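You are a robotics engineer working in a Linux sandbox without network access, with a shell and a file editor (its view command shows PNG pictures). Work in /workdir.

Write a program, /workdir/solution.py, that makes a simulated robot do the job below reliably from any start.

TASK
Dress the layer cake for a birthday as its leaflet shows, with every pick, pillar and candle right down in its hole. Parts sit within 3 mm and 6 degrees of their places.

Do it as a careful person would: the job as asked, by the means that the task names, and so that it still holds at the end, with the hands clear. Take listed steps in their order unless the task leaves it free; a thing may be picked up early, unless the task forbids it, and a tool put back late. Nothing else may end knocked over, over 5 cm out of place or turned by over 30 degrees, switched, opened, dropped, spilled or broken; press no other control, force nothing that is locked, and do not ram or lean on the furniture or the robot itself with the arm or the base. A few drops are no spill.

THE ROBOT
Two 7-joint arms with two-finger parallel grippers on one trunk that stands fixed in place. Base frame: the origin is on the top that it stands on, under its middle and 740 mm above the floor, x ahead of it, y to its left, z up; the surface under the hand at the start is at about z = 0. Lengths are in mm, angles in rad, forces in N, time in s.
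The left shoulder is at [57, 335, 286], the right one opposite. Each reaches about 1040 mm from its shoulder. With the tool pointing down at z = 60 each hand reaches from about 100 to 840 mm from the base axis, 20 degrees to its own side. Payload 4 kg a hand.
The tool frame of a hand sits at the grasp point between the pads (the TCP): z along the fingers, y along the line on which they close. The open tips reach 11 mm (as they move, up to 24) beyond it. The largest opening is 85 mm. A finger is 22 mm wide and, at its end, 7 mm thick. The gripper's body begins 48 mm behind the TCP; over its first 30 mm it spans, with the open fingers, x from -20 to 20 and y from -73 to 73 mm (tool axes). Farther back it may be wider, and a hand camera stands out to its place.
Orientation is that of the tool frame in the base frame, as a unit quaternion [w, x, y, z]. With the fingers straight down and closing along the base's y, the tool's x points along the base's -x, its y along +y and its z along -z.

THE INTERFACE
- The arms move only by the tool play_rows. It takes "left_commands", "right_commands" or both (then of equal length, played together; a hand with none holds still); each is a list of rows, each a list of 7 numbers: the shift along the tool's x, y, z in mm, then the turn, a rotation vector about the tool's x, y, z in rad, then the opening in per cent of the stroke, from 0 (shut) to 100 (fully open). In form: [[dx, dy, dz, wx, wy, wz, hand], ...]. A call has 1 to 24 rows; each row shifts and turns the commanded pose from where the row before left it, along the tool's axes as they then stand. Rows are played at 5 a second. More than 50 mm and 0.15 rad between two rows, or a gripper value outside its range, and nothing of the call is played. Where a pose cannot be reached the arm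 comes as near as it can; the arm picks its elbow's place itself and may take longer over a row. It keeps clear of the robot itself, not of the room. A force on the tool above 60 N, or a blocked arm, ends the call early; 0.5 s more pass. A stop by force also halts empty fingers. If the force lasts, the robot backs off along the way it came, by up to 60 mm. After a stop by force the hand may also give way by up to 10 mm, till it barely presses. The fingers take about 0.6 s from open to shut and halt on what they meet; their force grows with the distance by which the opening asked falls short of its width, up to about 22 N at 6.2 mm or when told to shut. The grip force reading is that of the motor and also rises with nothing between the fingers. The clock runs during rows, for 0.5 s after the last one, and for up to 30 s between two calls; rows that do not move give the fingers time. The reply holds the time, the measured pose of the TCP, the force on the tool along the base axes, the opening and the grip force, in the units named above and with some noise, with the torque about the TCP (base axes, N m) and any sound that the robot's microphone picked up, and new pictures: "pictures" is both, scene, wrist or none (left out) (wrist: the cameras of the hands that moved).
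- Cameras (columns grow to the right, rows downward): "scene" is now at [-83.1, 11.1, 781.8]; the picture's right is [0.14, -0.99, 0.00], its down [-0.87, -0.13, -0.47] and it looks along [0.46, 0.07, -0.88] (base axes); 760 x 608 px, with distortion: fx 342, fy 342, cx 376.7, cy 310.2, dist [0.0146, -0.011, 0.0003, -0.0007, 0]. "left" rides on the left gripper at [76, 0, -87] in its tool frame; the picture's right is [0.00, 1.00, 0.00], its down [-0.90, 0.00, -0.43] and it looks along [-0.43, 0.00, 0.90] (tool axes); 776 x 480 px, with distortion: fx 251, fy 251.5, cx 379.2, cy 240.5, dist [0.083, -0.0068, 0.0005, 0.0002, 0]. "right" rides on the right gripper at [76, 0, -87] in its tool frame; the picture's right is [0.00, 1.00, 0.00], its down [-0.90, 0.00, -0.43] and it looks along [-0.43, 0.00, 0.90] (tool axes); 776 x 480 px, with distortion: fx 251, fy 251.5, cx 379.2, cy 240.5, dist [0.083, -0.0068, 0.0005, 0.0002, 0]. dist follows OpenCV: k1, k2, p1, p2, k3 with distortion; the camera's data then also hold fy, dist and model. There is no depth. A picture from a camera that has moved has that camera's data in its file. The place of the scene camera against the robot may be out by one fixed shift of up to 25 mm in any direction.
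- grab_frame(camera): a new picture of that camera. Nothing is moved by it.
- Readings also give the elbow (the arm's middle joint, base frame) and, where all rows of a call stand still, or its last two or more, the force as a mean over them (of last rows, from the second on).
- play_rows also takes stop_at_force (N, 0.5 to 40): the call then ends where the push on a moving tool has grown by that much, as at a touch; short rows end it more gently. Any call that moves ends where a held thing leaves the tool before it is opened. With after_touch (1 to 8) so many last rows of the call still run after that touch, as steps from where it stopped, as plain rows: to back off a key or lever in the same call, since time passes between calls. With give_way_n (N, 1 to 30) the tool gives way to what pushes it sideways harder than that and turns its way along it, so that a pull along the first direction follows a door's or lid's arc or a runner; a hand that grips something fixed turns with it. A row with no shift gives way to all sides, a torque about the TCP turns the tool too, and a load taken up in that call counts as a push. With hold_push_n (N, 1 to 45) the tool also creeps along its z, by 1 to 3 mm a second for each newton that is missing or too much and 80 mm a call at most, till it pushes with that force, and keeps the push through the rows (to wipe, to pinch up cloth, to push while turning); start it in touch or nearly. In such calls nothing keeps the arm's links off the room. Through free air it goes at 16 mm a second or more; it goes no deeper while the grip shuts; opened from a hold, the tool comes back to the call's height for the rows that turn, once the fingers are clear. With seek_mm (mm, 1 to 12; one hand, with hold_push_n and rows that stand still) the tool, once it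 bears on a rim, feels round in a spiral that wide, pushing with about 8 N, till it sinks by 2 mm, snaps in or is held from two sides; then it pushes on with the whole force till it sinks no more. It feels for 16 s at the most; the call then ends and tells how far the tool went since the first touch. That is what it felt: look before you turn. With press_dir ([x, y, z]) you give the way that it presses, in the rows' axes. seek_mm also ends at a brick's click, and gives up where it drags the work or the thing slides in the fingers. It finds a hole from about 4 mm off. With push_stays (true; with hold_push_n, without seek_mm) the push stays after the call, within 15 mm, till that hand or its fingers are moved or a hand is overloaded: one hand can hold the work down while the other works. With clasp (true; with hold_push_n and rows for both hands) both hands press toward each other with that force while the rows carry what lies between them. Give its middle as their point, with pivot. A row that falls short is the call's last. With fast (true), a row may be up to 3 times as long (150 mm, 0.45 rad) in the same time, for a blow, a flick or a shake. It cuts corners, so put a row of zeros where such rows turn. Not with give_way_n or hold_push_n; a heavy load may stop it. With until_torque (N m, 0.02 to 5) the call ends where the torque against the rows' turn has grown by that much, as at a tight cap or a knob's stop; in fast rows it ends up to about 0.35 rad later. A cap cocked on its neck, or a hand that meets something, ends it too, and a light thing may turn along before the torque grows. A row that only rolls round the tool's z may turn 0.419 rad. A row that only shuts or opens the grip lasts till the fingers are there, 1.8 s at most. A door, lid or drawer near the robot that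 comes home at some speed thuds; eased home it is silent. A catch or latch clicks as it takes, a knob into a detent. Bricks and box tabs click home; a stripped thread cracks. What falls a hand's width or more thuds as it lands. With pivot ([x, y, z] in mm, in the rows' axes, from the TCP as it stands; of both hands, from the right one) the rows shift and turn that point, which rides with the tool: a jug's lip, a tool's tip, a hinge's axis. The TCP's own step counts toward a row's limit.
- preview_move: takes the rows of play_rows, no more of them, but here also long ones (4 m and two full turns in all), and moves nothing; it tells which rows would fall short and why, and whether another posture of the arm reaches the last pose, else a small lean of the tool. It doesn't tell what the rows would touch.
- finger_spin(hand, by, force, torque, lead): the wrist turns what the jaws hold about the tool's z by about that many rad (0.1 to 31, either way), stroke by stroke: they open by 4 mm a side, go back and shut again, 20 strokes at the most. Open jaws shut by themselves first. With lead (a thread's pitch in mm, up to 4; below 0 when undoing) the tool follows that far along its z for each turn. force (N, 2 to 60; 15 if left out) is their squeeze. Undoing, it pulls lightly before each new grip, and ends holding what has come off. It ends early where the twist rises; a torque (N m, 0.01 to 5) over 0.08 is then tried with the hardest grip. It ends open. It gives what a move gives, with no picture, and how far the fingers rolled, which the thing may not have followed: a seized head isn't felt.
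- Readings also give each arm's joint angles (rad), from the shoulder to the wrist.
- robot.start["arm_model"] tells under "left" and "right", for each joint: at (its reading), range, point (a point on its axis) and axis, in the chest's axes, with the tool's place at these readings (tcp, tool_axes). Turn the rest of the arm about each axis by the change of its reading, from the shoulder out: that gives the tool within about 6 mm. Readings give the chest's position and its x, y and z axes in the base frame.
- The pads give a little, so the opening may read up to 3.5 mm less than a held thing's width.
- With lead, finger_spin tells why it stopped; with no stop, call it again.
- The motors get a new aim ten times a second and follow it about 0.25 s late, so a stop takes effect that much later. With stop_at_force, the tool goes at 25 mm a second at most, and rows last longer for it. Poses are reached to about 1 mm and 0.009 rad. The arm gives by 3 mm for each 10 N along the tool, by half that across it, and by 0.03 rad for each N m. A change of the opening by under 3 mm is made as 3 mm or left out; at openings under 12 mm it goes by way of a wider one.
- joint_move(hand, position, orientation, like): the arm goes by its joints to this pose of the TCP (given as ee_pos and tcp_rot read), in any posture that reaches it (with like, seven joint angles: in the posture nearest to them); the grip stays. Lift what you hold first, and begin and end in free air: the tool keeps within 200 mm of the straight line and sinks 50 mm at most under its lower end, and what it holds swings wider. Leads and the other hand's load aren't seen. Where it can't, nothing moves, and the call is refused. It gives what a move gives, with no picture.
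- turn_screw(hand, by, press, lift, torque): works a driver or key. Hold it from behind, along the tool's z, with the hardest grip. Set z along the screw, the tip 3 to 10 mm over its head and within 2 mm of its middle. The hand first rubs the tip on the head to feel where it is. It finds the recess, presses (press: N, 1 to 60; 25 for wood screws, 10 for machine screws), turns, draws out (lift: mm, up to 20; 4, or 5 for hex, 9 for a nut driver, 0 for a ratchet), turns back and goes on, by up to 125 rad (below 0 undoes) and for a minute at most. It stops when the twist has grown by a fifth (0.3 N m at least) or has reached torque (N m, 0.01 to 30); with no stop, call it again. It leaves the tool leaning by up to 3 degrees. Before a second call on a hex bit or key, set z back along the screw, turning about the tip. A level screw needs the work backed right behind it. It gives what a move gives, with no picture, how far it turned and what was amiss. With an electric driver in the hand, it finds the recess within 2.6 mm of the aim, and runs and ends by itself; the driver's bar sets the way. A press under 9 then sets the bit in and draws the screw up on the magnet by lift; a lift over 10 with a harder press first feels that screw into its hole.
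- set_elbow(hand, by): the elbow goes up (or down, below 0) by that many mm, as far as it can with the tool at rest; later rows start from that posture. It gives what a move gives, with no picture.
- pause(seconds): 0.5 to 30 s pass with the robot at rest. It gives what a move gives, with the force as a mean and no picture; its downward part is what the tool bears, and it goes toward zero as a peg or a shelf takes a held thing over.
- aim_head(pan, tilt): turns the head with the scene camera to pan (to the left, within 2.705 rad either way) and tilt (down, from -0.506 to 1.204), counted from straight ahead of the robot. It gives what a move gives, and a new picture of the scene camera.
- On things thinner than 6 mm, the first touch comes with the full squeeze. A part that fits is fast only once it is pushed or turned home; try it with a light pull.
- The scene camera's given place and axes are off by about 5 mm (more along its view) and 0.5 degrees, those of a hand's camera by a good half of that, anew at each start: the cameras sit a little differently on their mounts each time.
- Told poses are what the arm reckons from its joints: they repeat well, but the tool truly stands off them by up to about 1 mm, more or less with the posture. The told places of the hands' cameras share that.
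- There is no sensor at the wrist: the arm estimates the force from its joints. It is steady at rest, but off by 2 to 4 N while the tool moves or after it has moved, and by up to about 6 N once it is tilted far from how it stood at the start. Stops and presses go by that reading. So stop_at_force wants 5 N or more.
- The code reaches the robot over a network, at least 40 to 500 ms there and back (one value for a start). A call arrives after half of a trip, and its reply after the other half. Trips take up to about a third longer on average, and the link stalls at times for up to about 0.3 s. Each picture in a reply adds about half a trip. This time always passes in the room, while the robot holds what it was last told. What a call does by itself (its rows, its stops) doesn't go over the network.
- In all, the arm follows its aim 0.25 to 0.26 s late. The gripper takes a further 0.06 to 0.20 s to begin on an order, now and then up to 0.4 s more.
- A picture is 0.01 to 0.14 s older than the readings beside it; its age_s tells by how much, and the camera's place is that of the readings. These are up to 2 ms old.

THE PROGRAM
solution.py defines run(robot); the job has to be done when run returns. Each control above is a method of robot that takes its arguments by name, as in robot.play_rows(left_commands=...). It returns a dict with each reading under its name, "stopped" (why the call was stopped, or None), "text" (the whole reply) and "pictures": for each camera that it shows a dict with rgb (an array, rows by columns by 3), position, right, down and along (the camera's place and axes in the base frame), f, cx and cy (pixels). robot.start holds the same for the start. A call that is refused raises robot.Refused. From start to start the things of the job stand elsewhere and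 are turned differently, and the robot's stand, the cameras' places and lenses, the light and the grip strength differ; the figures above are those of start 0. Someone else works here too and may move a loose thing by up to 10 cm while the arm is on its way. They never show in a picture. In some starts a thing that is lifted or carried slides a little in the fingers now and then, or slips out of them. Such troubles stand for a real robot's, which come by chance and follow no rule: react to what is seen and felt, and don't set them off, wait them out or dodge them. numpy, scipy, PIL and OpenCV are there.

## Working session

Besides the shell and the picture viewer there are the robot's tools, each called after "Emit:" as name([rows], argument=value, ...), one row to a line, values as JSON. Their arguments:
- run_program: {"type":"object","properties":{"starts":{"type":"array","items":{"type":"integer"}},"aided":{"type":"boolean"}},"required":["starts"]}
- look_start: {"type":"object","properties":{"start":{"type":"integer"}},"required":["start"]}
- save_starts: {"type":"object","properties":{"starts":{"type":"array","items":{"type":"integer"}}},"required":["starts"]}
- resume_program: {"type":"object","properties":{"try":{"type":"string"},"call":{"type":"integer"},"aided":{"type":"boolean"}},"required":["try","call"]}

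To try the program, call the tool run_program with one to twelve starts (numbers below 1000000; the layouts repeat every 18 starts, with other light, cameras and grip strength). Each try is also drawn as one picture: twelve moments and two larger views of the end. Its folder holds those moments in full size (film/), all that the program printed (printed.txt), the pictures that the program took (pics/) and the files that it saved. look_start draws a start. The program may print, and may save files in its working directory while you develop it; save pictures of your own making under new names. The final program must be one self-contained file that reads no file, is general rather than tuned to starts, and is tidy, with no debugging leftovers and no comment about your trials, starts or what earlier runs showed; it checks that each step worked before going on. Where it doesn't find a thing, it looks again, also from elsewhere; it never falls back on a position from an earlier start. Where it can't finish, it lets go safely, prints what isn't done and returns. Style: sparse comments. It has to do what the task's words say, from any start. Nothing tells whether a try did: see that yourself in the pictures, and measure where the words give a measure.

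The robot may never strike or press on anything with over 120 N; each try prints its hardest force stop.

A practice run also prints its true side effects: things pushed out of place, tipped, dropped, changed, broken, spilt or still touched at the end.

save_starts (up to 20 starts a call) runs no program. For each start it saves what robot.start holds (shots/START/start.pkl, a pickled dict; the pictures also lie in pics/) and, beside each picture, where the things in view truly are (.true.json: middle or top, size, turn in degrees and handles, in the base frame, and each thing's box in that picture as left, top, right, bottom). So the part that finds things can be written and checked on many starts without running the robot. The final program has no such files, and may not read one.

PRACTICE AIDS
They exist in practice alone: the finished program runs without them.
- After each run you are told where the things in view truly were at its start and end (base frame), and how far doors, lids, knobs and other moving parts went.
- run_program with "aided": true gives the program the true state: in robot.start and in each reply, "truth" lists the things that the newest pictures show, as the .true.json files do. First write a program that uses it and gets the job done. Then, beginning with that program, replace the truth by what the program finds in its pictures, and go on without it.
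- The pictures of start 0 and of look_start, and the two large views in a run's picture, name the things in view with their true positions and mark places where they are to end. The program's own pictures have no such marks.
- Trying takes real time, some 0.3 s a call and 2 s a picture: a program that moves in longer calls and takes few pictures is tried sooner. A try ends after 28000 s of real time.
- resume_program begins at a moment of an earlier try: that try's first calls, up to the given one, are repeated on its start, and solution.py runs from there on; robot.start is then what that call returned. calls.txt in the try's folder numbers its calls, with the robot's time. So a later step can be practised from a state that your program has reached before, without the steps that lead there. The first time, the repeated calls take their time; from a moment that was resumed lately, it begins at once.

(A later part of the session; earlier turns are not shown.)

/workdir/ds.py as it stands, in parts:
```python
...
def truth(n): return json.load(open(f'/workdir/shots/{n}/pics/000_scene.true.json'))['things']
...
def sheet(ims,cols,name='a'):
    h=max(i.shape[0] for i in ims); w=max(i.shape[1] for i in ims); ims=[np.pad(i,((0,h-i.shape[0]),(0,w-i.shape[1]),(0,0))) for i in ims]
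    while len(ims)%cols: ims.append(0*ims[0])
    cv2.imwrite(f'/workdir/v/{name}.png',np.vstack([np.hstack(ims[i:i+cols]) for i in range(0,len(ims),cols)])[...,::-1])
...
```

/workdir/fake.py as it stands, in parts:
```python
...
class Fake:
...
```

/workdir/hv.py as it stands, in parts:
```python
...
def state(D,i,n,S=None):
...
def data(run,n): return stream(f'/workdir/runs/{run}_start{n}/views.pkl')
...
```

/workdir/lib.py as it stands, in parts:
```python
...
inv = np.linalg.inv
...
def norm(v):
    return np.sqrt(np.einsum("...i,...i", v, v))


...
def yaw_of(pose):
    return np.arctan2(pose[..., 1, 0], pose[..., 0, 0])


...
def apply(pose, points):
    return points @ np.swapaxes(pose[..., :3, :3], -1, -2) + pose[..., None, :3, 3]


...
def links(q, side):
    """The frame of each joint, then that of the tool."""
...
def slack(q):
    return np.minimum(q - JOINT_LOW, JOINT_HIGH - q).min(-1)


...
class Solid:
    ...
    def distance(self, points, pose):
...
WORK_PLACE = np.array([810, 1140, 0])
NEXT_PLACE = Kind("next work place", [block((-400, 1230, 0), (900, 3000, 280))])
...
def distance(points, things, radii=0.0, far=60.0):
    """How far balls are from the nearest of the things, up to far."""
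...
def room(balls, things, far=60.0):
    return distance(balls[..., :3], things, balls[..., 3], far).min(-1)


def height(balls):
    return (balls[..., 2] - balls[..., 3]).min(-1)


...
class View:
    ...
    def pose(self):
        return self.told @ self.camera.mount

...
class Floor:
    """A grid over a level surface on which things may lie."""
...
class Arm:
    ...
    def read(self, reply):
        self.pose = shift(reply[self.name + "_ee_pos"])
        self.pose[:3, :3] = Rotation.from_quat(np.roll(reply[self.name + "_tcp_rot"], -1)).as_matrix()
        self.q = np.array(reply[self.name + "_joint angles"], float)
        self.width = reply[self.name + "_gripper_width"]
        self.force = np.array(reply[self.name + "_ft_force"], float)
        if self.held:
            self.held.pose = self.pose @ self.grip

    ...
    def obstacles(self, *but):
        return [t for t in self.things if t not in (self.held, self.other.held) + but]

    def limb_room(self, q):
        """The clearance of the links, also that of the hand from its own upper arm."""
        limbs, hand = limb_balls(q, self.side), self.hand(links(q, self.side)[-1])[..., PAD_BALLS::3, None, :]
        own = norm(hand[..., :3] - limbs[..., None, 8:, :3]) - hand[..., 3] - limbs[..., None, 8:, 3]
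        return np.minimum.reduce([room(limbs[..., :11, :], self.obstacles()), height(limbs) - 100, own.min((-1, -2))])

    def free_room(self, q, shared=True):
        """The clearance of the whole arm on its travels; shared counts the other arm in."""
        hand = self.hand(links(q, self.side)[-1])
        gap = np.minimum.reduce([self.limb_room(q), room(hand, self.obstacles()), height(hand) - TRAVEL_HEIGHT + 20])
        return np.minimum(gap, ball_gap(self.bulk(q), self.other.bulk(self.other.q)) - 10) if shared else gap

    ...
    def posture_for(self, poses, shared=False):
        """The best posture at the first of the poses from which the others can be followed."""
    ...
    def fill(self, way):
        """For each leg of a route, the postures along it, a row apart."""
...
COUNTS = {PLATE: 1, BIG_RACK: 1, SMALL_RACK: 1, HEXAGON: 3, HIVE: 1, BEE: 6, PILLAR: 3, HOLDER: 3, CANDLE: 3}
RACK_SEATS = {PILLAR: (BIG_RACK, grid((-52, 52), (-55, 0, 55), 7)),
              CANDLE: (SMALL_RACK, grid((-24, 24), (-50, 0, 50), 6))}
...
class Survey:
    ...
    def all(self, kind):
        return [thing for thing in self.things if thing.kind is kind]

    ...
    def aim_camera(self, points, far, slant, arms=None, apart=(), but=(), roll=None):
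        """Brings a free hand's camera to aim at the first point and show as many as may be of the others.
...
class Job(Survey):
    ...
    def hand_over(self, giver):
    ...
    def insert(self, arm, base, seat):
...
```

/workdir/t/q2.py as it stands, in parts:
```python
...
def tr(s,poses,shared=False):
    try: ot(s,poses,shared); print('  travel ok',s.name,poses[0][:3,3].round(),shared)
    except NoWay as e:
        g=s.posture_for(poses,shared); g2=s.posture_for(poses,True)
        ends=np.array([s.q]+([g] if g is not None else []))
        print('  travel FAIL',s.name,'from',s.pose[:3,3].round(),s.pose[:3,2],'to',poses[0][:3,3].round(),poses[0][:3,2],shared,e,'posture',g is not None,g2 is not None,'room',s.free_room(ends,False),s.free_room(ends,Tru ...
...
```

View /workdir/v/a.png

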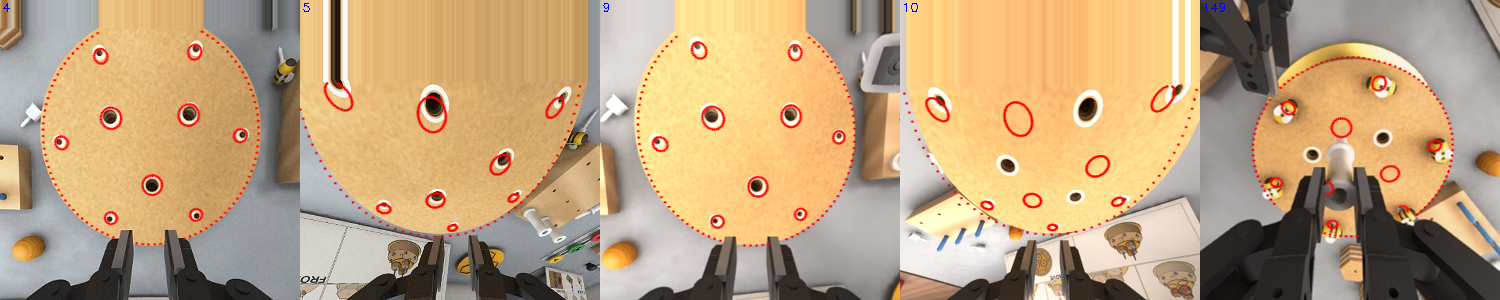

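```bash
cd /workdir && sed -n '/== hexagon/,/== hive/p' runs/024_start14/log.txt | grep -v "cake 0\|refit\|side off\|settle" | cut -c1-230 | head -44; grep -B14 -A10 "hexagon cake does not" runs/024_start15/log.txt | grep -v "cake 0\|refit\|side off\|settle" | cut -c1-230
```

```text
1334 822 181 == hexagon cake at [ 141.2 -184.7   18. ] yaw 27 tilt 0 TRUE [0.8 1.7 0. ] yaw 116.0 tilt 0
1345 826 182   plan left place w 50 gap 15.0 [ 0. -0. -1.] [ 0.  -0.  35.2] [-0. -0. -1.]
1359 835 184   closed 45.6 [-0.  -0.  -0.2] [-3.9 -0.6  2.2] at [ 141.4 -182.2   18.1] yaw 26 tilt 0 TRUE [ 0.6 -0.8 -0.1] yaw 116.0 tilt 0
1378 845 189   grip hexagon cake match 0.70 (0.71) n 324 d [ 1.6 -0.4 -0.8] [-0.1 -0.9 -0.1] w 45.6
1380 847 191   grip hexagon cake match 0.71 (0.72) n 319 d [-0.2 -0.2 -0.2] [-0.2  0.  -0.1] w 45.6
1383 849 191   tip at [292.4 -40.9 160.9] yaw -0 tilt 0 TRUE [ 0.6 -0.1 -0.9] yaw -30.0 tilt 1
1399 862 191    free [0.9 0.8 1.8 1.7 1.5 1.4 0.4 0.3 1.1 0.9 0.9 3.2 3.9] [-3.9  0.4  3.9] [ 0.5 -0.2 -1.1]
1403 865 193   seated 0.70 n 263 at [292.2 -40.3 152.7] yaw -180 tilt 0 TRUE [ 0.8  0.3 -0.7] yaw -30.0 tilt 0
1403 865 193   off [-0.6 -0.3  1.2] [0.3 0.4 0.2]
1403 866 194 == hexagon cake at [ 265.5 -421.8   18. ] yaw -3 tilt 0 TRUE [ 0.5  1.8 -0. ] yaw -93.0 tilt 0
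1413 868 194   plan left place w 50 gap 15.0 [ 0.1 -0.2 -1. ] [ 5.4  0.  35.2] [-0.3 -0.  -1. ]
1416 870 195   anew holder [ 417. -407.    8.] 0.45 -> 0.51 d [-0.9 -0.1  0. ] [ 0.   0.  -4.9]
1419 872 196   anew holder [ 416. -407.    8.] 0.51 -> 0.52 d [0. 0. 0.] [0.  0.  0.1]
1429 879 196   closed 46.0 [-0.4  0.2 -1.1] [-4.1  0.4  2.3] at [ 266.2 -421.1   18. ] yaw -3 tilt 0 TRUE [-0.2  0.1 -0. ] yaw -93.0 tilt 0
1453 890 201   grip hexagon cake match 0.63 (0.64) n 707 d [-0.4  0.3 -0.4] [ 0.4  0.  -0. ] w 45.6
1458 895 201   tip at [354.2 -77.  160.8] yaw 120 tilt 0 TRUE [ 0.8  0.  -0.8] yaw 90.0 tilt 0
1475 908 201    free [1.8 1.8 2.  2.  2.  2.1 0.2 1.  1.4 1.2 3.  3.2 2.3] [-4.2  0.1  2.3] [-0.4  0.8 -0.3]
1479 911 203   seated 0.69 n 658 at [354.6 -76.4 154. ] yaw -60 tilt 4 TRUE [ 1.4 -0.6 -0. ] yaw 90.0 tilt 5
1479 911 203   off [-1.1  0.3  2.6] [-2.2 -3.6  0.4]
1479 911 203 !!  the hexagon cake does not sit in its place
1495 920 206   seated 0.67 n 320 at [354.8 -77.1 153.9] yaw -59 tilt 5 TRUE [1.2 0.1 0.1] yaw 90.0 tilt 5
1495 920 206   off [-0.9  0.   2.5] [-2.7 -4.   1.2]
1495 920 206 == hexagon cake at [354.8 -77.1 153.9] yaw -59 tilt 5 TRUE [1.2 0.1 0.1] yaw 90.0 tilt 5
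1501 924 207   plan left place w 50 gap 9.8 [-0.  -0.1 -1. ] [ 0.  -0.  35.2] [-0.  0. -1.]
1515 935 209 STOP play_rows stopped in row 1 (left hand): the held thing left the tool; the commanded pose is now the 
1515 935 209   closed 46.8 [ 0.   0.1 -0.5] [-4.3 -0.7  1.7] at [354.8 -76.1 153.9] yaw -59 tilt 5 TRUE [ 0.2 -0.9  0.1] yaw 90.0 tilt 5
1530 945 214   grip hexagon cake match 0.60 (0.61) n 404 d [-0.4  0.8 -0.2] [ 0.2 -0.1  0.1] w 45.6
1533 947 214   tip at [354.6 -77.5 160.8] yaw 120 tilt 0 TRUE [ 1.4 -1.5  0.2] yaw 90.0 tilt 0
1542 955 214 STOP play_rows stopped in row 4 (left hand): the held thing left the tool; the commanded pose is now the 
1550 961 214    felt -0.4 [ 0.4  0.   0.  -0.6 -0.5 -0.4  1.1  0.3  0.5  0.2  2.5  2.9] [-4.8  1.4  3.8] [ 0.2 -0.4 -1.1] None
1554 964 216   seated 0.59 n 375 at [355.2 -77.3 154.4] yaw -59 tilt 6 TRUE [ 1.8 -0.7  0.6] yaw 90.0 tilt 6
1554 964 216   off [-0.1  0.3  3. ] [-0.6 -5.7  0.9]
1554 964 216 !!  the hexagon cake does not sit in its place
1567 972 219   seated 0.77 n 463 at [355.6 -79.  153.8] yaw -60 tilt 5 TRUE [1.4 1.  1.2] yaw 90.0 tilt 6
1567 972 219   off [-0.1  1.2  2.4] [-0.5 -5.   1.5]
1567 972 219 == hexagon cake at [355.6 -79.  153.8] yaw -60 tilt 5 TRUE [1.4 1.  1.2] yaw 90.0 tilt 6
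1574 976 220   plan right place w 50 gap 10.7 [ 0.  -0.1 -1. ] [ 0.   0.  35.2] [-0. -0. -1.]
1588 986 222 STOP play_rows stopped in row 2 (right hand): the held thing left the tool; the commanded pose is now the
1589 987 222   closed 46.0 [ 0.7 -0.2 -0.8] [0.8 0.2 0. ] at [357.3 -80.6 153.9] yaw -61 tilt 5 TRUE [-1.3  2.6  1.1] yaw 89.0 tilt 5
1609 998 227   grip hexagon cake match 0.64 (0.64) n 371 d [ 1.9  0.1 -1.7] [-0.9 -0.3  0.1] w 45.6
1612 1000 229   grip hexagon cake match 0.64 (0.65) n 318 d [-0.1  0.1 -0.3] [-0.7 -0.3 -0. ] w 45.6
1618 1006 229   tip at [355.6 -78.7 161.1] yaw 119 tilt 0 TRUE [-0.6  0.7 -1.1] yaw -91.0 tilt 1
1634 1019 229    felt -0.4 [-0.1 -1.  -0.8 -1.3 -0.3 -0.1 -0.4 -0.6  0.1 -0.2  0.6  1.9] [-0.5  1.3  2.3] [ 0.9 -0.1 -1.9] None
1638 1022 231   seated 0.71 n 366 at [356.1 -79.3 152.5] yaw -61 tilt 1 TRUE [-0.1  1.3 -0.5] yaw -91.0 tilt 0
4848 2240 970   closed 43.6 [-0.1 -0.1 -0.6] [ 1.9 -1.1  1.9] at [ 218.4 -177.1   18. ] yaw 53 tilt 0 TRUE [-1.4  1.1  0. ] yaw -157.0 tilt 0
4872 2251 975   grip hexagon cake match 0.54 (0.54) n 420 d [ 0.5 -0.5 -0.2] [ 0.4 -0.7 -0.1] w 43.6
4883 2259 975   tip at [357.4  70.9 160.5] yaw 120 tilt 0 TRUE [-0.4  0.1  0.5] yaw 30.0 tilt 1
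4898 2270 975    felt 1.2 [-0.6 -0.1 -0.1  0.1  0.1  0.1  0.1  0.8  1.2  1.1] [ 1.2 -0.6  3.3] [ 0.2 -0.5 -1.7] None
4902 2273 977   seated 0.53 n 384 at [358.   71.1 154.9] yaw -59 tilt 5 TRUE [-1.   0.9  0.1] yaw 30.0 tilt 6
4902 2273 977   off [0.6 0.3 3.8] [-0.9 -5.2  0.8]
4902 2273 977 !!  the hexagon cake does not sit in its place
4916 2280 980   seated 0.73 n 477 at [358.   70.3 154.7] yaw -60 tilt 5 TRUE [-1.   1.7  0.3] yaw 30.0 tilt 6
4916 2280 980   off [0.8 0.1 3.6] [-0.4 -4.6 -0.1]
4916 2280 980 == hexagon cake at [358.   70.3 154.7] yaw -60 tilt 5 TRUE [-1.   1.7  0.3] yaw 30.0 tilt 6
4924 2284 981   plan left place w 50 gap 12.0 [ 0.  -0.1 -1. ] [ 0.  -0.  35.2] [-0.  0. -1.]
```

```bash
cd /workdir && grep -B7 -A12 "candle is not where" runs/024_start15/log.txt | grep -v "cake 0\|side off\|settle" | cut -c1-200 | head -50; grep -B3 -A3 "no place to look\|finds no way" runs/024_start15/log.txt | grep -v "cake 0\|side off\|settle" | cut -c1-200 | head -24
```

```text
5499 2653 1058   seated 0.53 n 133 at [358.9 141.8 168.4] yaw 61 tilt 1 TRUE [-2.9  0.2  0.6] yaw -36.0 tilt 0
5499 2653 1058   off [ 1.  -0.8  1. ] [-0.1 -1.1  0.9]
5501 2656 1059 == candle at [370.  -61.8  35.5] yaw -3 tilt 0 TRUE [  7.  -10.2   0.5] yaw -100.0 tilt 0
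5510 2659 1060   refit candle match 0.32 n 29 vote -0.96 shown 0.67 d [ 3.1 -3.   0. ] [0.  0.  0.9]
5510 2659 1060   lost candle [370.  -61.8  35.5]
5510 2659 1060 !!  the candle is not where it was
5515 2662 1061   cand rack 0.39 [ 343. -116.   14.] 1.0
5515 2662 1061   explore [415. -63.   8.] ['bee', 'candle']
5520 2665 1063   cand candle 0.31 [ 368. -121.   35.] 1.0
5520 2665 1063   cand candle 0.25 [377. -72.  35.] 1.0
5520 2665 1063   explore [ 292. -129.    8.] ['bee', 'candle']
5525 2668 1065   cand candle 0.35 [ 368. -121.   35.] 1.0
5525 2668 1065   cand candle 0.31 [377. -72.  35.] 1.0
5525 2668 1065   explore [ 367. -120.   55.] ['bee', 'candle']
5536 2672 1067   cand candle 0.59 [ 368. -121.   35.] 1.0
5536 2672 1067   cand candle 0.55 [377. -72.  35.] 1.0
5536 2672 1067 == candle at [ 365.3 -110.    35.5] yaw -0 tilt 0 TRUE [  2.7 -11.    0.5] yaw -100.0 tilt 0
5540 2674 1068   refit candle match 0.01 n 18 vote -0.96 shown 0.67 d [ 0.4 -2.6 -0. ] [0. 0. 0.]
5540 2674 1068   lost candle [ 365.3 -110.    35.5]
5540 2674 1068 !!  the candle is not where it was
5545 2677 1069   cand rack 0.37 [ 343. -116.   14.] 1.0
5545 2677 1069   explore [ 397. -150.    8.] ['bee', 'candle']
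5550 2680 1071   cand candle 0.3 [378. -73.  35.] 1.0
5550 2680 1071   explore [376. -71.  55.] ['bee', 'candle']
5559 2684 1073   cand candle 0.42 [378. -73.  35.] 1.0
5559 2684 1073   explore [376. -71.  55.] ['bee', 'candle']
5570 2688 1075   cand candle 0.58 [377. -72.  35.] 1.0
5570 2688 1075 == candle at [ 368.4 -121.1   35.5] yaw -0 tilt 0 TRUE [-0.4  0.1  0.5] yaw -100.0 tilt 0
 407 153  78   closed 4.0 [ 0.2 -0.2 -0.5] [-1.1  1.  -1.5] at [187.6 507.7   8. ] yaw 112 tilt 90 TRUE [-1.6 -0.7  0. ] yaw -68.0 tilt 90
 415 156  78 !!  the right arm finds no way
 428 160  79 !!  the right arm finds no way
 450 169  80 !!  the bee has to be gripped anew
--
 874 369 164   closed 16.0 [-0.1 -0.   0. ] [ 0.  -0.8 -1.5] at [413.6 371.7   9.5] yaw 63 tilt 72
 885 374 165   refit cake match 0.82 n 249 vote 0.60 shown 0.77 d [-0.3 -0.6 -0. ] [-0.  -0.   0.3]
 888 375 165 !!  there is no place to look from
 911 380 167   refit cake match 0.83 n 253 vote 0.56 shown 0.78 d [ 0.1  0.1 -0. ] [-0. -0.  0.]
 913 381 167 !!  there is no place to look from
 948 390 168 !!  the bee has to be gripped anew
```

```bash
cd /workdir && cat > rp.py <<'E'
"""replay planning from a recorded state: J=at(run,n,i)"""
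import lib,fake,sys
from hv import *
def at(run,n,i,D=None,trace=True):
    D=D or data(run,n); F=fake.Fake(n%18); J=state(D,i,n,Job(F))
    for a in J.arms: F.q[a.name]=a.q.copy(); F.w[a.name]=a.width; a.aim=a.pose; a.opening=0 if a.held else a.width
    c=J.all(NEXT_PLACE)[0].pose; fixed=[J.things[0],J.leaflet]
    J.table=Floor(0,lambda p:(distance(p+12*Z,fixed)>-6)&(norm(p)<850)&((apply(inv(c),p)>12)&(apply(inv(c),p)<WORK_PLACE))[...,:2].all(-1))
    rep=F.rep; w0={a.name:a.width for a in J.arms}
    def rep2():
        o=rep()
        for a in J.arms:
            if a.held: o[a.name+'_gripper_width']=w0[a.name]
        return o
    F.rep=rep2
    for t in J.things:
        if t.kind in COUNTS and not t.placed and not (t.kind in RACK_SEATS and t.pose[2,2]>0.9): t.level=0
        t.merit=.8
    J.D=D
    return J
_ot=Arm.travel
def trace():
    def tr(s,poses,shared=False):
        try: _ot(s,poses,shared); print('  travel ok',s.name,poses[0][:3,3].round(),shared)
        except NoWay as e:
            g=s.posture_for(poses,shared); g2=s.posture_for(poses,True)
            ends=np.array([s.q]+([g] if g is not None else []))
            print('  FAIL',s.name,'from',s.pose[:3,3].round(),s.pose[:3,2],'to',poses[0][:3,3].round(),poses[0][:3,2],shared,str(e)[-12:],'post',g is not None,g2 is not None,'room',s.free_room(ends,False),s.free_room(ends,True),'other',s.other.pose[:3,3].round(),sys._getframe(2).f_code.co_name,'slack',slack(s.q).round(2)); raise
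    Arm.travel=tr
E
cat > t/q4.py <<'E'
import sys; sys.path.insert(0,'/workdir')
from rp import *
trace(); D=data('024',15)
J=at('024',15,78,D); g=next(a for a in J.arms if a.held); print(g.name,[a.pose[:3,3] for a in J.arms])
J.check_hold=lambda a:None; J.snap=lambda *a: 1/0
try: J.hand_over(g)
except Exception as e: print(repr(e))
J=at('024',15,166,D); g=next(a for a in J.arms if a.held); print(g.name,[(a.pose[:3,3],a.pose[:3,2]) for a in J.arms],g.held.pose[:3,3])
mouth=g.held.pose[:3,3]*[1,1,0]+78*Z
try: J.aim_camera(mouth + np.array([14, 5, 22, 32, 42])[:, None] * Z, 160, 56, but=[g.held])
except Exception as e: print(repr(e))
E
python t/q4.py | cut -c1-230 | head -40
```

```text
left [array([472.4, 480.3, 230.8]), array([-200.3, -548.7,  339.9])]
  travel ok left [318. -66. 224.] False
  FAIL right from [-201. -548.  340.] [ 0.  0. -1.] to [ 356. -149.  283.] [-0.26  0.69 -0.67] True finds no way post True True room [60. 60.] [60.   33.02] other [317. -66. 224.] hand_over slack 0.31
  FAIL right from [-201. -548.  340.] [ 0.  0. -1.] to [ 356. -149.  283.] [-0.26  0.69 -0.67] False finds no way post True True room [60. 60.] [60.   33.02] other [317. -66. 224.] <module> slack 0.31
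NoWay('the right arm finds no way')
left [(array([259.9,  56.2, 193.8]), array([-0.26,  0.43, -0.87])), (array([ 500.2, -329.4,  230.4]), array([-0., -0., -1.]))] [255.56  62.97 136.97]
  FAIL right from [ 500. -329.  230.] [-0. -0. -1.] to [210. 132. 141.] [ 0.68 -0.08 -0.73] True finds no way post True True room [60.   19.68] [60.   19.68] other [260.  56. 194.] aim_camera slack 0.83
  FAIL right from [ 500. -329.  230.] [-0. -0. -1.] to [173. 132. 147.] [ 0.83 -0.08 -0.56] True finds no way post True True room [60.   27.33] [60.   27.33] other [260.  56. 194.] aim_camera slack 0.83
  FAIL right from [ 500. -329.  230.] [-0. -0. -1.] to [150.  45. 147.] [ 0.76 -0.34 -0.56] True finds no way post True True room [60.  25.1] [60.  25.1] other [260.  56. 194.] aim_camera slack 0.83
  FAIL right from [ 500. -329.  230.] [-0. -0. -1.] to [169.  47. 131.] [ 0.5  -0.21 -0.84] True finds no way post True True room [60.    9.27] [60.    9.27] other [260.  56. 194.] aim_camera slack 0.83
  FAIL right from [ 500. -329.  230.] [-0. -0. -1.] to [188. 132. 164.] [ 0.68 -0.08 -0.73] True finds no way post True True room [60.   43.08] [60.   43.08] other [260.  56. 194.] aim_camera slack 0.83
  FAIL right from [ 500. -329.  230.] [-0. -0. -1.] to [163.  37. 164.] [ 0.63 -0.27 -0.73] True finds no way post True True room [60.   35.56] [60.   35.56] other [260.  56. 194.] aim_camera slack 0.83
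  FAIL right from [ 500. -329.  230.] [-0. -0. -1.] to [189. 120. 131.] [ 0.54 -0.07 -0.84] True finds no way post False False room [60.] [60.] other [260.  56. 194.] aim_camera slack 0.83
  FAIL right from [ 500. -329.  230.] [-0. -0. -1.] to [143.  66. 135.] [ 0.66 -0.3  -0.69] True finds no way post True True room [60.   13.43] [60.   13.43] other [260.  56. 194.] aim_camera slack 0.83
  FAIL right from [ 500. -329.  230.] [-0. -0. -1.] to [178.  98. 178.] [ 0.47  0.18 -0.86] True finds no way post True True room [60.   47.48] [60.   15.91] other [260.  56. 194.] aim_camera slack 0.83
  FAIL right from [ 500. -329.  230.] [-0. -0. -1.] to [206. 132. 178.] [ 0.5  -0.08 -0.86] True finds no way post True True room [60.   56.68] [60.   15.98] other [260.  56. 194.] aim_camera slack 0.83
  FAIL right from [ 500. -329.  230.] [-0. -0. -1.] to [157. 117. 135.] [ 0.72 -0.07 -0.69] True finds no way post True True room [60.   13.43] [60.   13.43] other [260.  56. 194.] aim_camera slack 0.83
  FAIL right from [ 500. -329.  230.] [-0. -0. -1.] to [177.  84. 224.] [ 0.78 -0.03 -0.62] True finds no way post True True room [60.    8.17] [60.    8.17] other [260.  56. 194.] aim_camera slack 0.83
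  FAIL right from [ 500. -329.  230.] [-0. -0. -1.] to [168. 111. 211.] [ 0.79 -0.06 -0.61] True finds no way post True True room [60.   17.47] [60.   17.47] other [260.  56. 194.] aim_camera slack 0.83
  FAIL right from [ 500. -329.  230.] [-0. -0. -1.] to [140. 132. 170.] [ 0.83 -0.08 -0.56] True finds no way post True True room [60.  13.3] [60.  13.3] other [260.  56. 194.] aim_camera slack 0.83
  FAIL right from [ 500. -329.  230.] [-0. -0. -1.] to [155.  55. 159.] [ 0.5  -0.21 -0.84] True finds no way post True True room [60.   36.98] [60.   36.98] other [260.  56. 194.] aim_camera slack 0.83
  FAIL right from [ 500. -329.  230.] [-0. -0. -1.] to [151.  88. 147.] [ 0.51 -0.25 -0.82] True finds no way post True True room [60.  27.6] [60.  27.6] other [260.  56. 194.] aim_camera slack 0.83
  FAIL right from [ 500. -329.  230.] [-0. -0. -1.] to [156.  65. 211.] [ 0.72 -0.34 -0.61] True finds no way post True True room [60.   12.35] [60.   12.35] other [260.  56. 194.] aim_camera slack 0.83
  FAIL right from [ 500. -329.  230.] [-0. -0. -1.] to [121.  61. 170.] [ 0.76 -0.34 -0.56] True finds no way post True True room [60.   18.36] [60.   18.36] other [260.  56. 194.] aim_camera slack 0.83
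  FAIL right from [ 500. -329.  230.] [-0. -0. -1.] to [177.  84. 224.] [ 0.69 -0.37 -0.62] True finds no way post True True room [60.   27.12] [60.   27.12] other [260.  56. 194.] aim_camera slack 0.83
  FAIL right from [ 500. -329.  230.] [-0. -0. -1.] to [173.  78. 223.] [ 0.59  0.26 -0.76] True finds no way post True True room [60.    9.12] [60.    9.12] other [260.  56. 194.] aim_camera slack 0.83
  FAIL right from [ 500. -329.  230.] [-0. -0. -1.] to [184.  99. 182.] [ 0.9  -0.04 -0.42] True finds no way post False False room [60.] [60.] other [260.  56. 194.] aim_camera slack 0.83
  FAIL right from [ 500. -329.  230.] [-0. -0. -1.] to [192. 117. 223.] [ 0.64 -0.07 -0.76] True finds no way post True True room [60. 60.] [60.   36.57] other [260.  56. 194.] aim_camera slack 0.83
  FAIL right from [ 500. -329.  230.] [-0. -0. -1.] to [161. 132. 194.] [ 0.68 -0.08 -0.73] True finds no way post True True room [60.   49.31] [60.   49.31] other [260.  56. 194.] aim_camera slack 0.83
  FAIL right from [ 500. -329.  230.] [-0. -0. -1.] to [108.  93. 129.] [ 0.77 -0.38 -0.51] True finds no way post True True room [60.    8.78] [60.    8.78] other [260.  56. 194.] aim_camera slack 0.83
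  FAIL right from [ 500. -329.  230.] [-0. -0. -1.] to [139.  51. 194.] [ 0.63 -0.27 -0.73] True finds no way post True True room [60.   34.24] [60.   34.24] other [260.  56. 194.] aim_camera slack 0.83
  FAIL right from [ 500. -329.  230.] [-0. -0. -1.] to [173. 120. 159.] [ 0.54 -0.07 -0.84] True finds no way post True True room [60.   36.98] [60.  19.9] other [260.  56. 194.] aim_camera slack 0.83
  FAIL right from [ 500. -329.  230.] [-0. -0. -1.] to [113. 111. 129.] [ 0.86 -0.06 -0.51] True finds no way post False False room [60.] [60.] other [260.  56. 194.] aim_camera slack 0.83
  FAIL right from [ 500. -329.  230.] [-0. -0. -1.] to [153.  94. 147.] [ 0.56 -0.04 -0.82] True finds no way post True True room [60.   27.26] [60.   27.26] other [260.  56. 194.] aim_camera slack 0.83
  FAIL right from [ 500. -329.  230.] [-0. -0. -1.] to [119.  79. 165.] [ 0.66 -0.3  -0.69] True finds no way post True True room [60.    8.72] [60.    8.72] other [260.  56. 194.] aim_camera slack 0.83
  FAIL right from [ 500. -329.  230.] [-0. -0. -1.] to [161.  88. 212.] [ 0.47  0.18 -0.86] True finds no way post True True room [60.   37.82] [60.   30.59] other [260.  56. 194.] aim_camera slack 0.83
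  FAIL right from [ 500. -329.  230.] [-0. -0. -1.] to [120. 110. 151.] [ 0.65 -0.34 -0.68] True finds no way post True True room [60.   28.31] [60.   28.31] other [260.  56. 194.] aim_camera slack 0.83
  FAIL right from [ 500. -329.  230.] [-0. -0. -1.] to [161.  38. 212.] [ 0.47 -0.18 -0.86] True finds no way post True True room [60. 60.] [60.  27.9] other [260.  56. 194.] aim_camera slack 0.83
  FAIL right from [ 500. -329.  230.] [-0. -0. -1.] to [155.  71. 159.] [ 0.5   0.21 -0.84] True finds no way post False False room [60.] [60.] other [260.  56. 194.] aim_camera slack 0.83
  FAIL right from [ 500. -329.  230.] [-0. -0. -1.] to [130. 117. 165.] [ 0.72 -0.07 -0.69] True finds no way post True True room [60.   26.07] [60.   26.07] other [260.  56. 194.] aim_camera slack 0.83
```

```bash
cd /workdir && cat > t/q5.py <<'E'
import sys; sys.path.insert(0,'/workdir')
from rp import *
D=data('024',15)
ort=Arm.route
def rt(s,poses,shared):
    try: return ort(s,poses,shared)
    except NoWay:
        g=s.posture_for(poses,shared)
        if g is not None and not shared:
            print('q',s.q,'goal',g)
            p=np.vstack(s.fill([s.q,g])); T=links(p,s.side)[-1]
            hand=s.hand(T)
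            for i in range(0,len(p),3):
                print(T[i,:3,3].round(),T[i,:3,2],'limb',s.limb_room(p[i]).round(),'h',height(hand[i]).round(),sorted([(round(float(room(hand[i],[t]))),t.kind.name) for t in s.obstacles()])[:2])
            sys.exit()
        raise
Arm.route=rt
J=at('024',15,78,D); g=next(a for a in J.arms if a.held); print(J.leaflet.pose[:3,3],np.degrees(yaw_of(J.leaflet.pose)))
J.check_hold=lambda a:None; J.snap=lambda *a: 1/0
J.hand_over(g)
E
python t/q5.py | cut -c1-200
```

```text
[540.17  54.3    0.31] 0.07654686169623644
q [ 2.75  0.42 -1.55  1.65  0.42  1.49  1.95] goal [-0.74  0.47 -0.9   1.9  -0.48  1.19  0.8 ]
[-215. -525.  336.] [ 0.03 -0.01 -1.  ] limb 60.0 h 312.0 [(60, 'bee'), (60, 'bee')]
[-245. -454.  326.] [ 0.08 -0.05 -1.  ] limb 31.0 h 301.0 [(60, 'bee'), (60, 'bee')]
[-259. -381.  317.] [ 0.11 -0.12 -0.99] limb 4.0 h 292.0 [(60, 'bee'), (60, 'bee')]
[-257. -309.  309.] [ 0.1  -0.21 -0.97] limb -6.0 h 283.0 [(60, 'bee'), (60, 'bee')]
[-241. -241.  303.] [ 0.04 -0.29 -0.96] limb -11.0 h 276.0 [(3, 'head'), (60, 'bee')]
[-211. -178.  298.] [-0.05 -0.35 -0.94] limb -49.0 h 270.0 [(-7, 'head'), (5, 'trunk')]
[-171. -123.  294.] [-0.17 -0.37 -0.91] limb -65.0 h 265.0 [(-59, 'trunk'), (4, 'head')]
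[-119.  -77.  291.] [-0.31 -0.35 -0.89] limb -1.0 h 261.0 [(-48, 'trunk'), (15, 'head')]
[-60. -42. 288.] [-0.44 -0.27 -0.86] limb 60.0 h 257.0 [(-33, 'trunk'), (60, 'bee')]
[  8. -19. 287.] [-0.54 -0.15 -0.83] limb 60.0 h 254.0 [(16, 'trunk'), (60, 'bee')]
[ 80. -11. 285.] [-0.6   0.01 -0.8 ] limb 60.0 h 252.0 [(60, 'bee'), (60, 'bee')]
[155. -19. 284.] [-0.61  0.2  -0.77] limb 60.0 h 250.0 [(60, 'bee'), (60, 'bee')]
[229. -45. 284.] [-0.56  0.39 -0.73] limb 60.0 h 249.0 [(60, 'bee'), (60, 'bee')]
[298. -88. 283.] [-0.44  0.56 -0.7 ] limb 60.0 h 248.0 [(60, 'bee'), (60, 'bee')]
[ 356. -149.  283.] [-0.26  0.69 -0.67] limb 60.0 h 248.0 [(60, 'bee'), (60, 'bee')]
```

```bash
cd /workdir && python - <<'E'
from ds import *
ims=[]
for n in range(18):
    im=cv2.imread(f'shots/{n}/pics/000_scene.png')[...,::-1]; im=cv2.resize(im,None,fx=.35,fy=.35,interpolation=cv2.INTER_AREA).copy()
    cv2.putText(im,'%d yaw %.0f'%(n,truth(n)[0]['yaw']),(3,14),0,.5,(255,0,0),2); ims.append(im)
sheet(ims,6)
E
```

```text
(no output)
```

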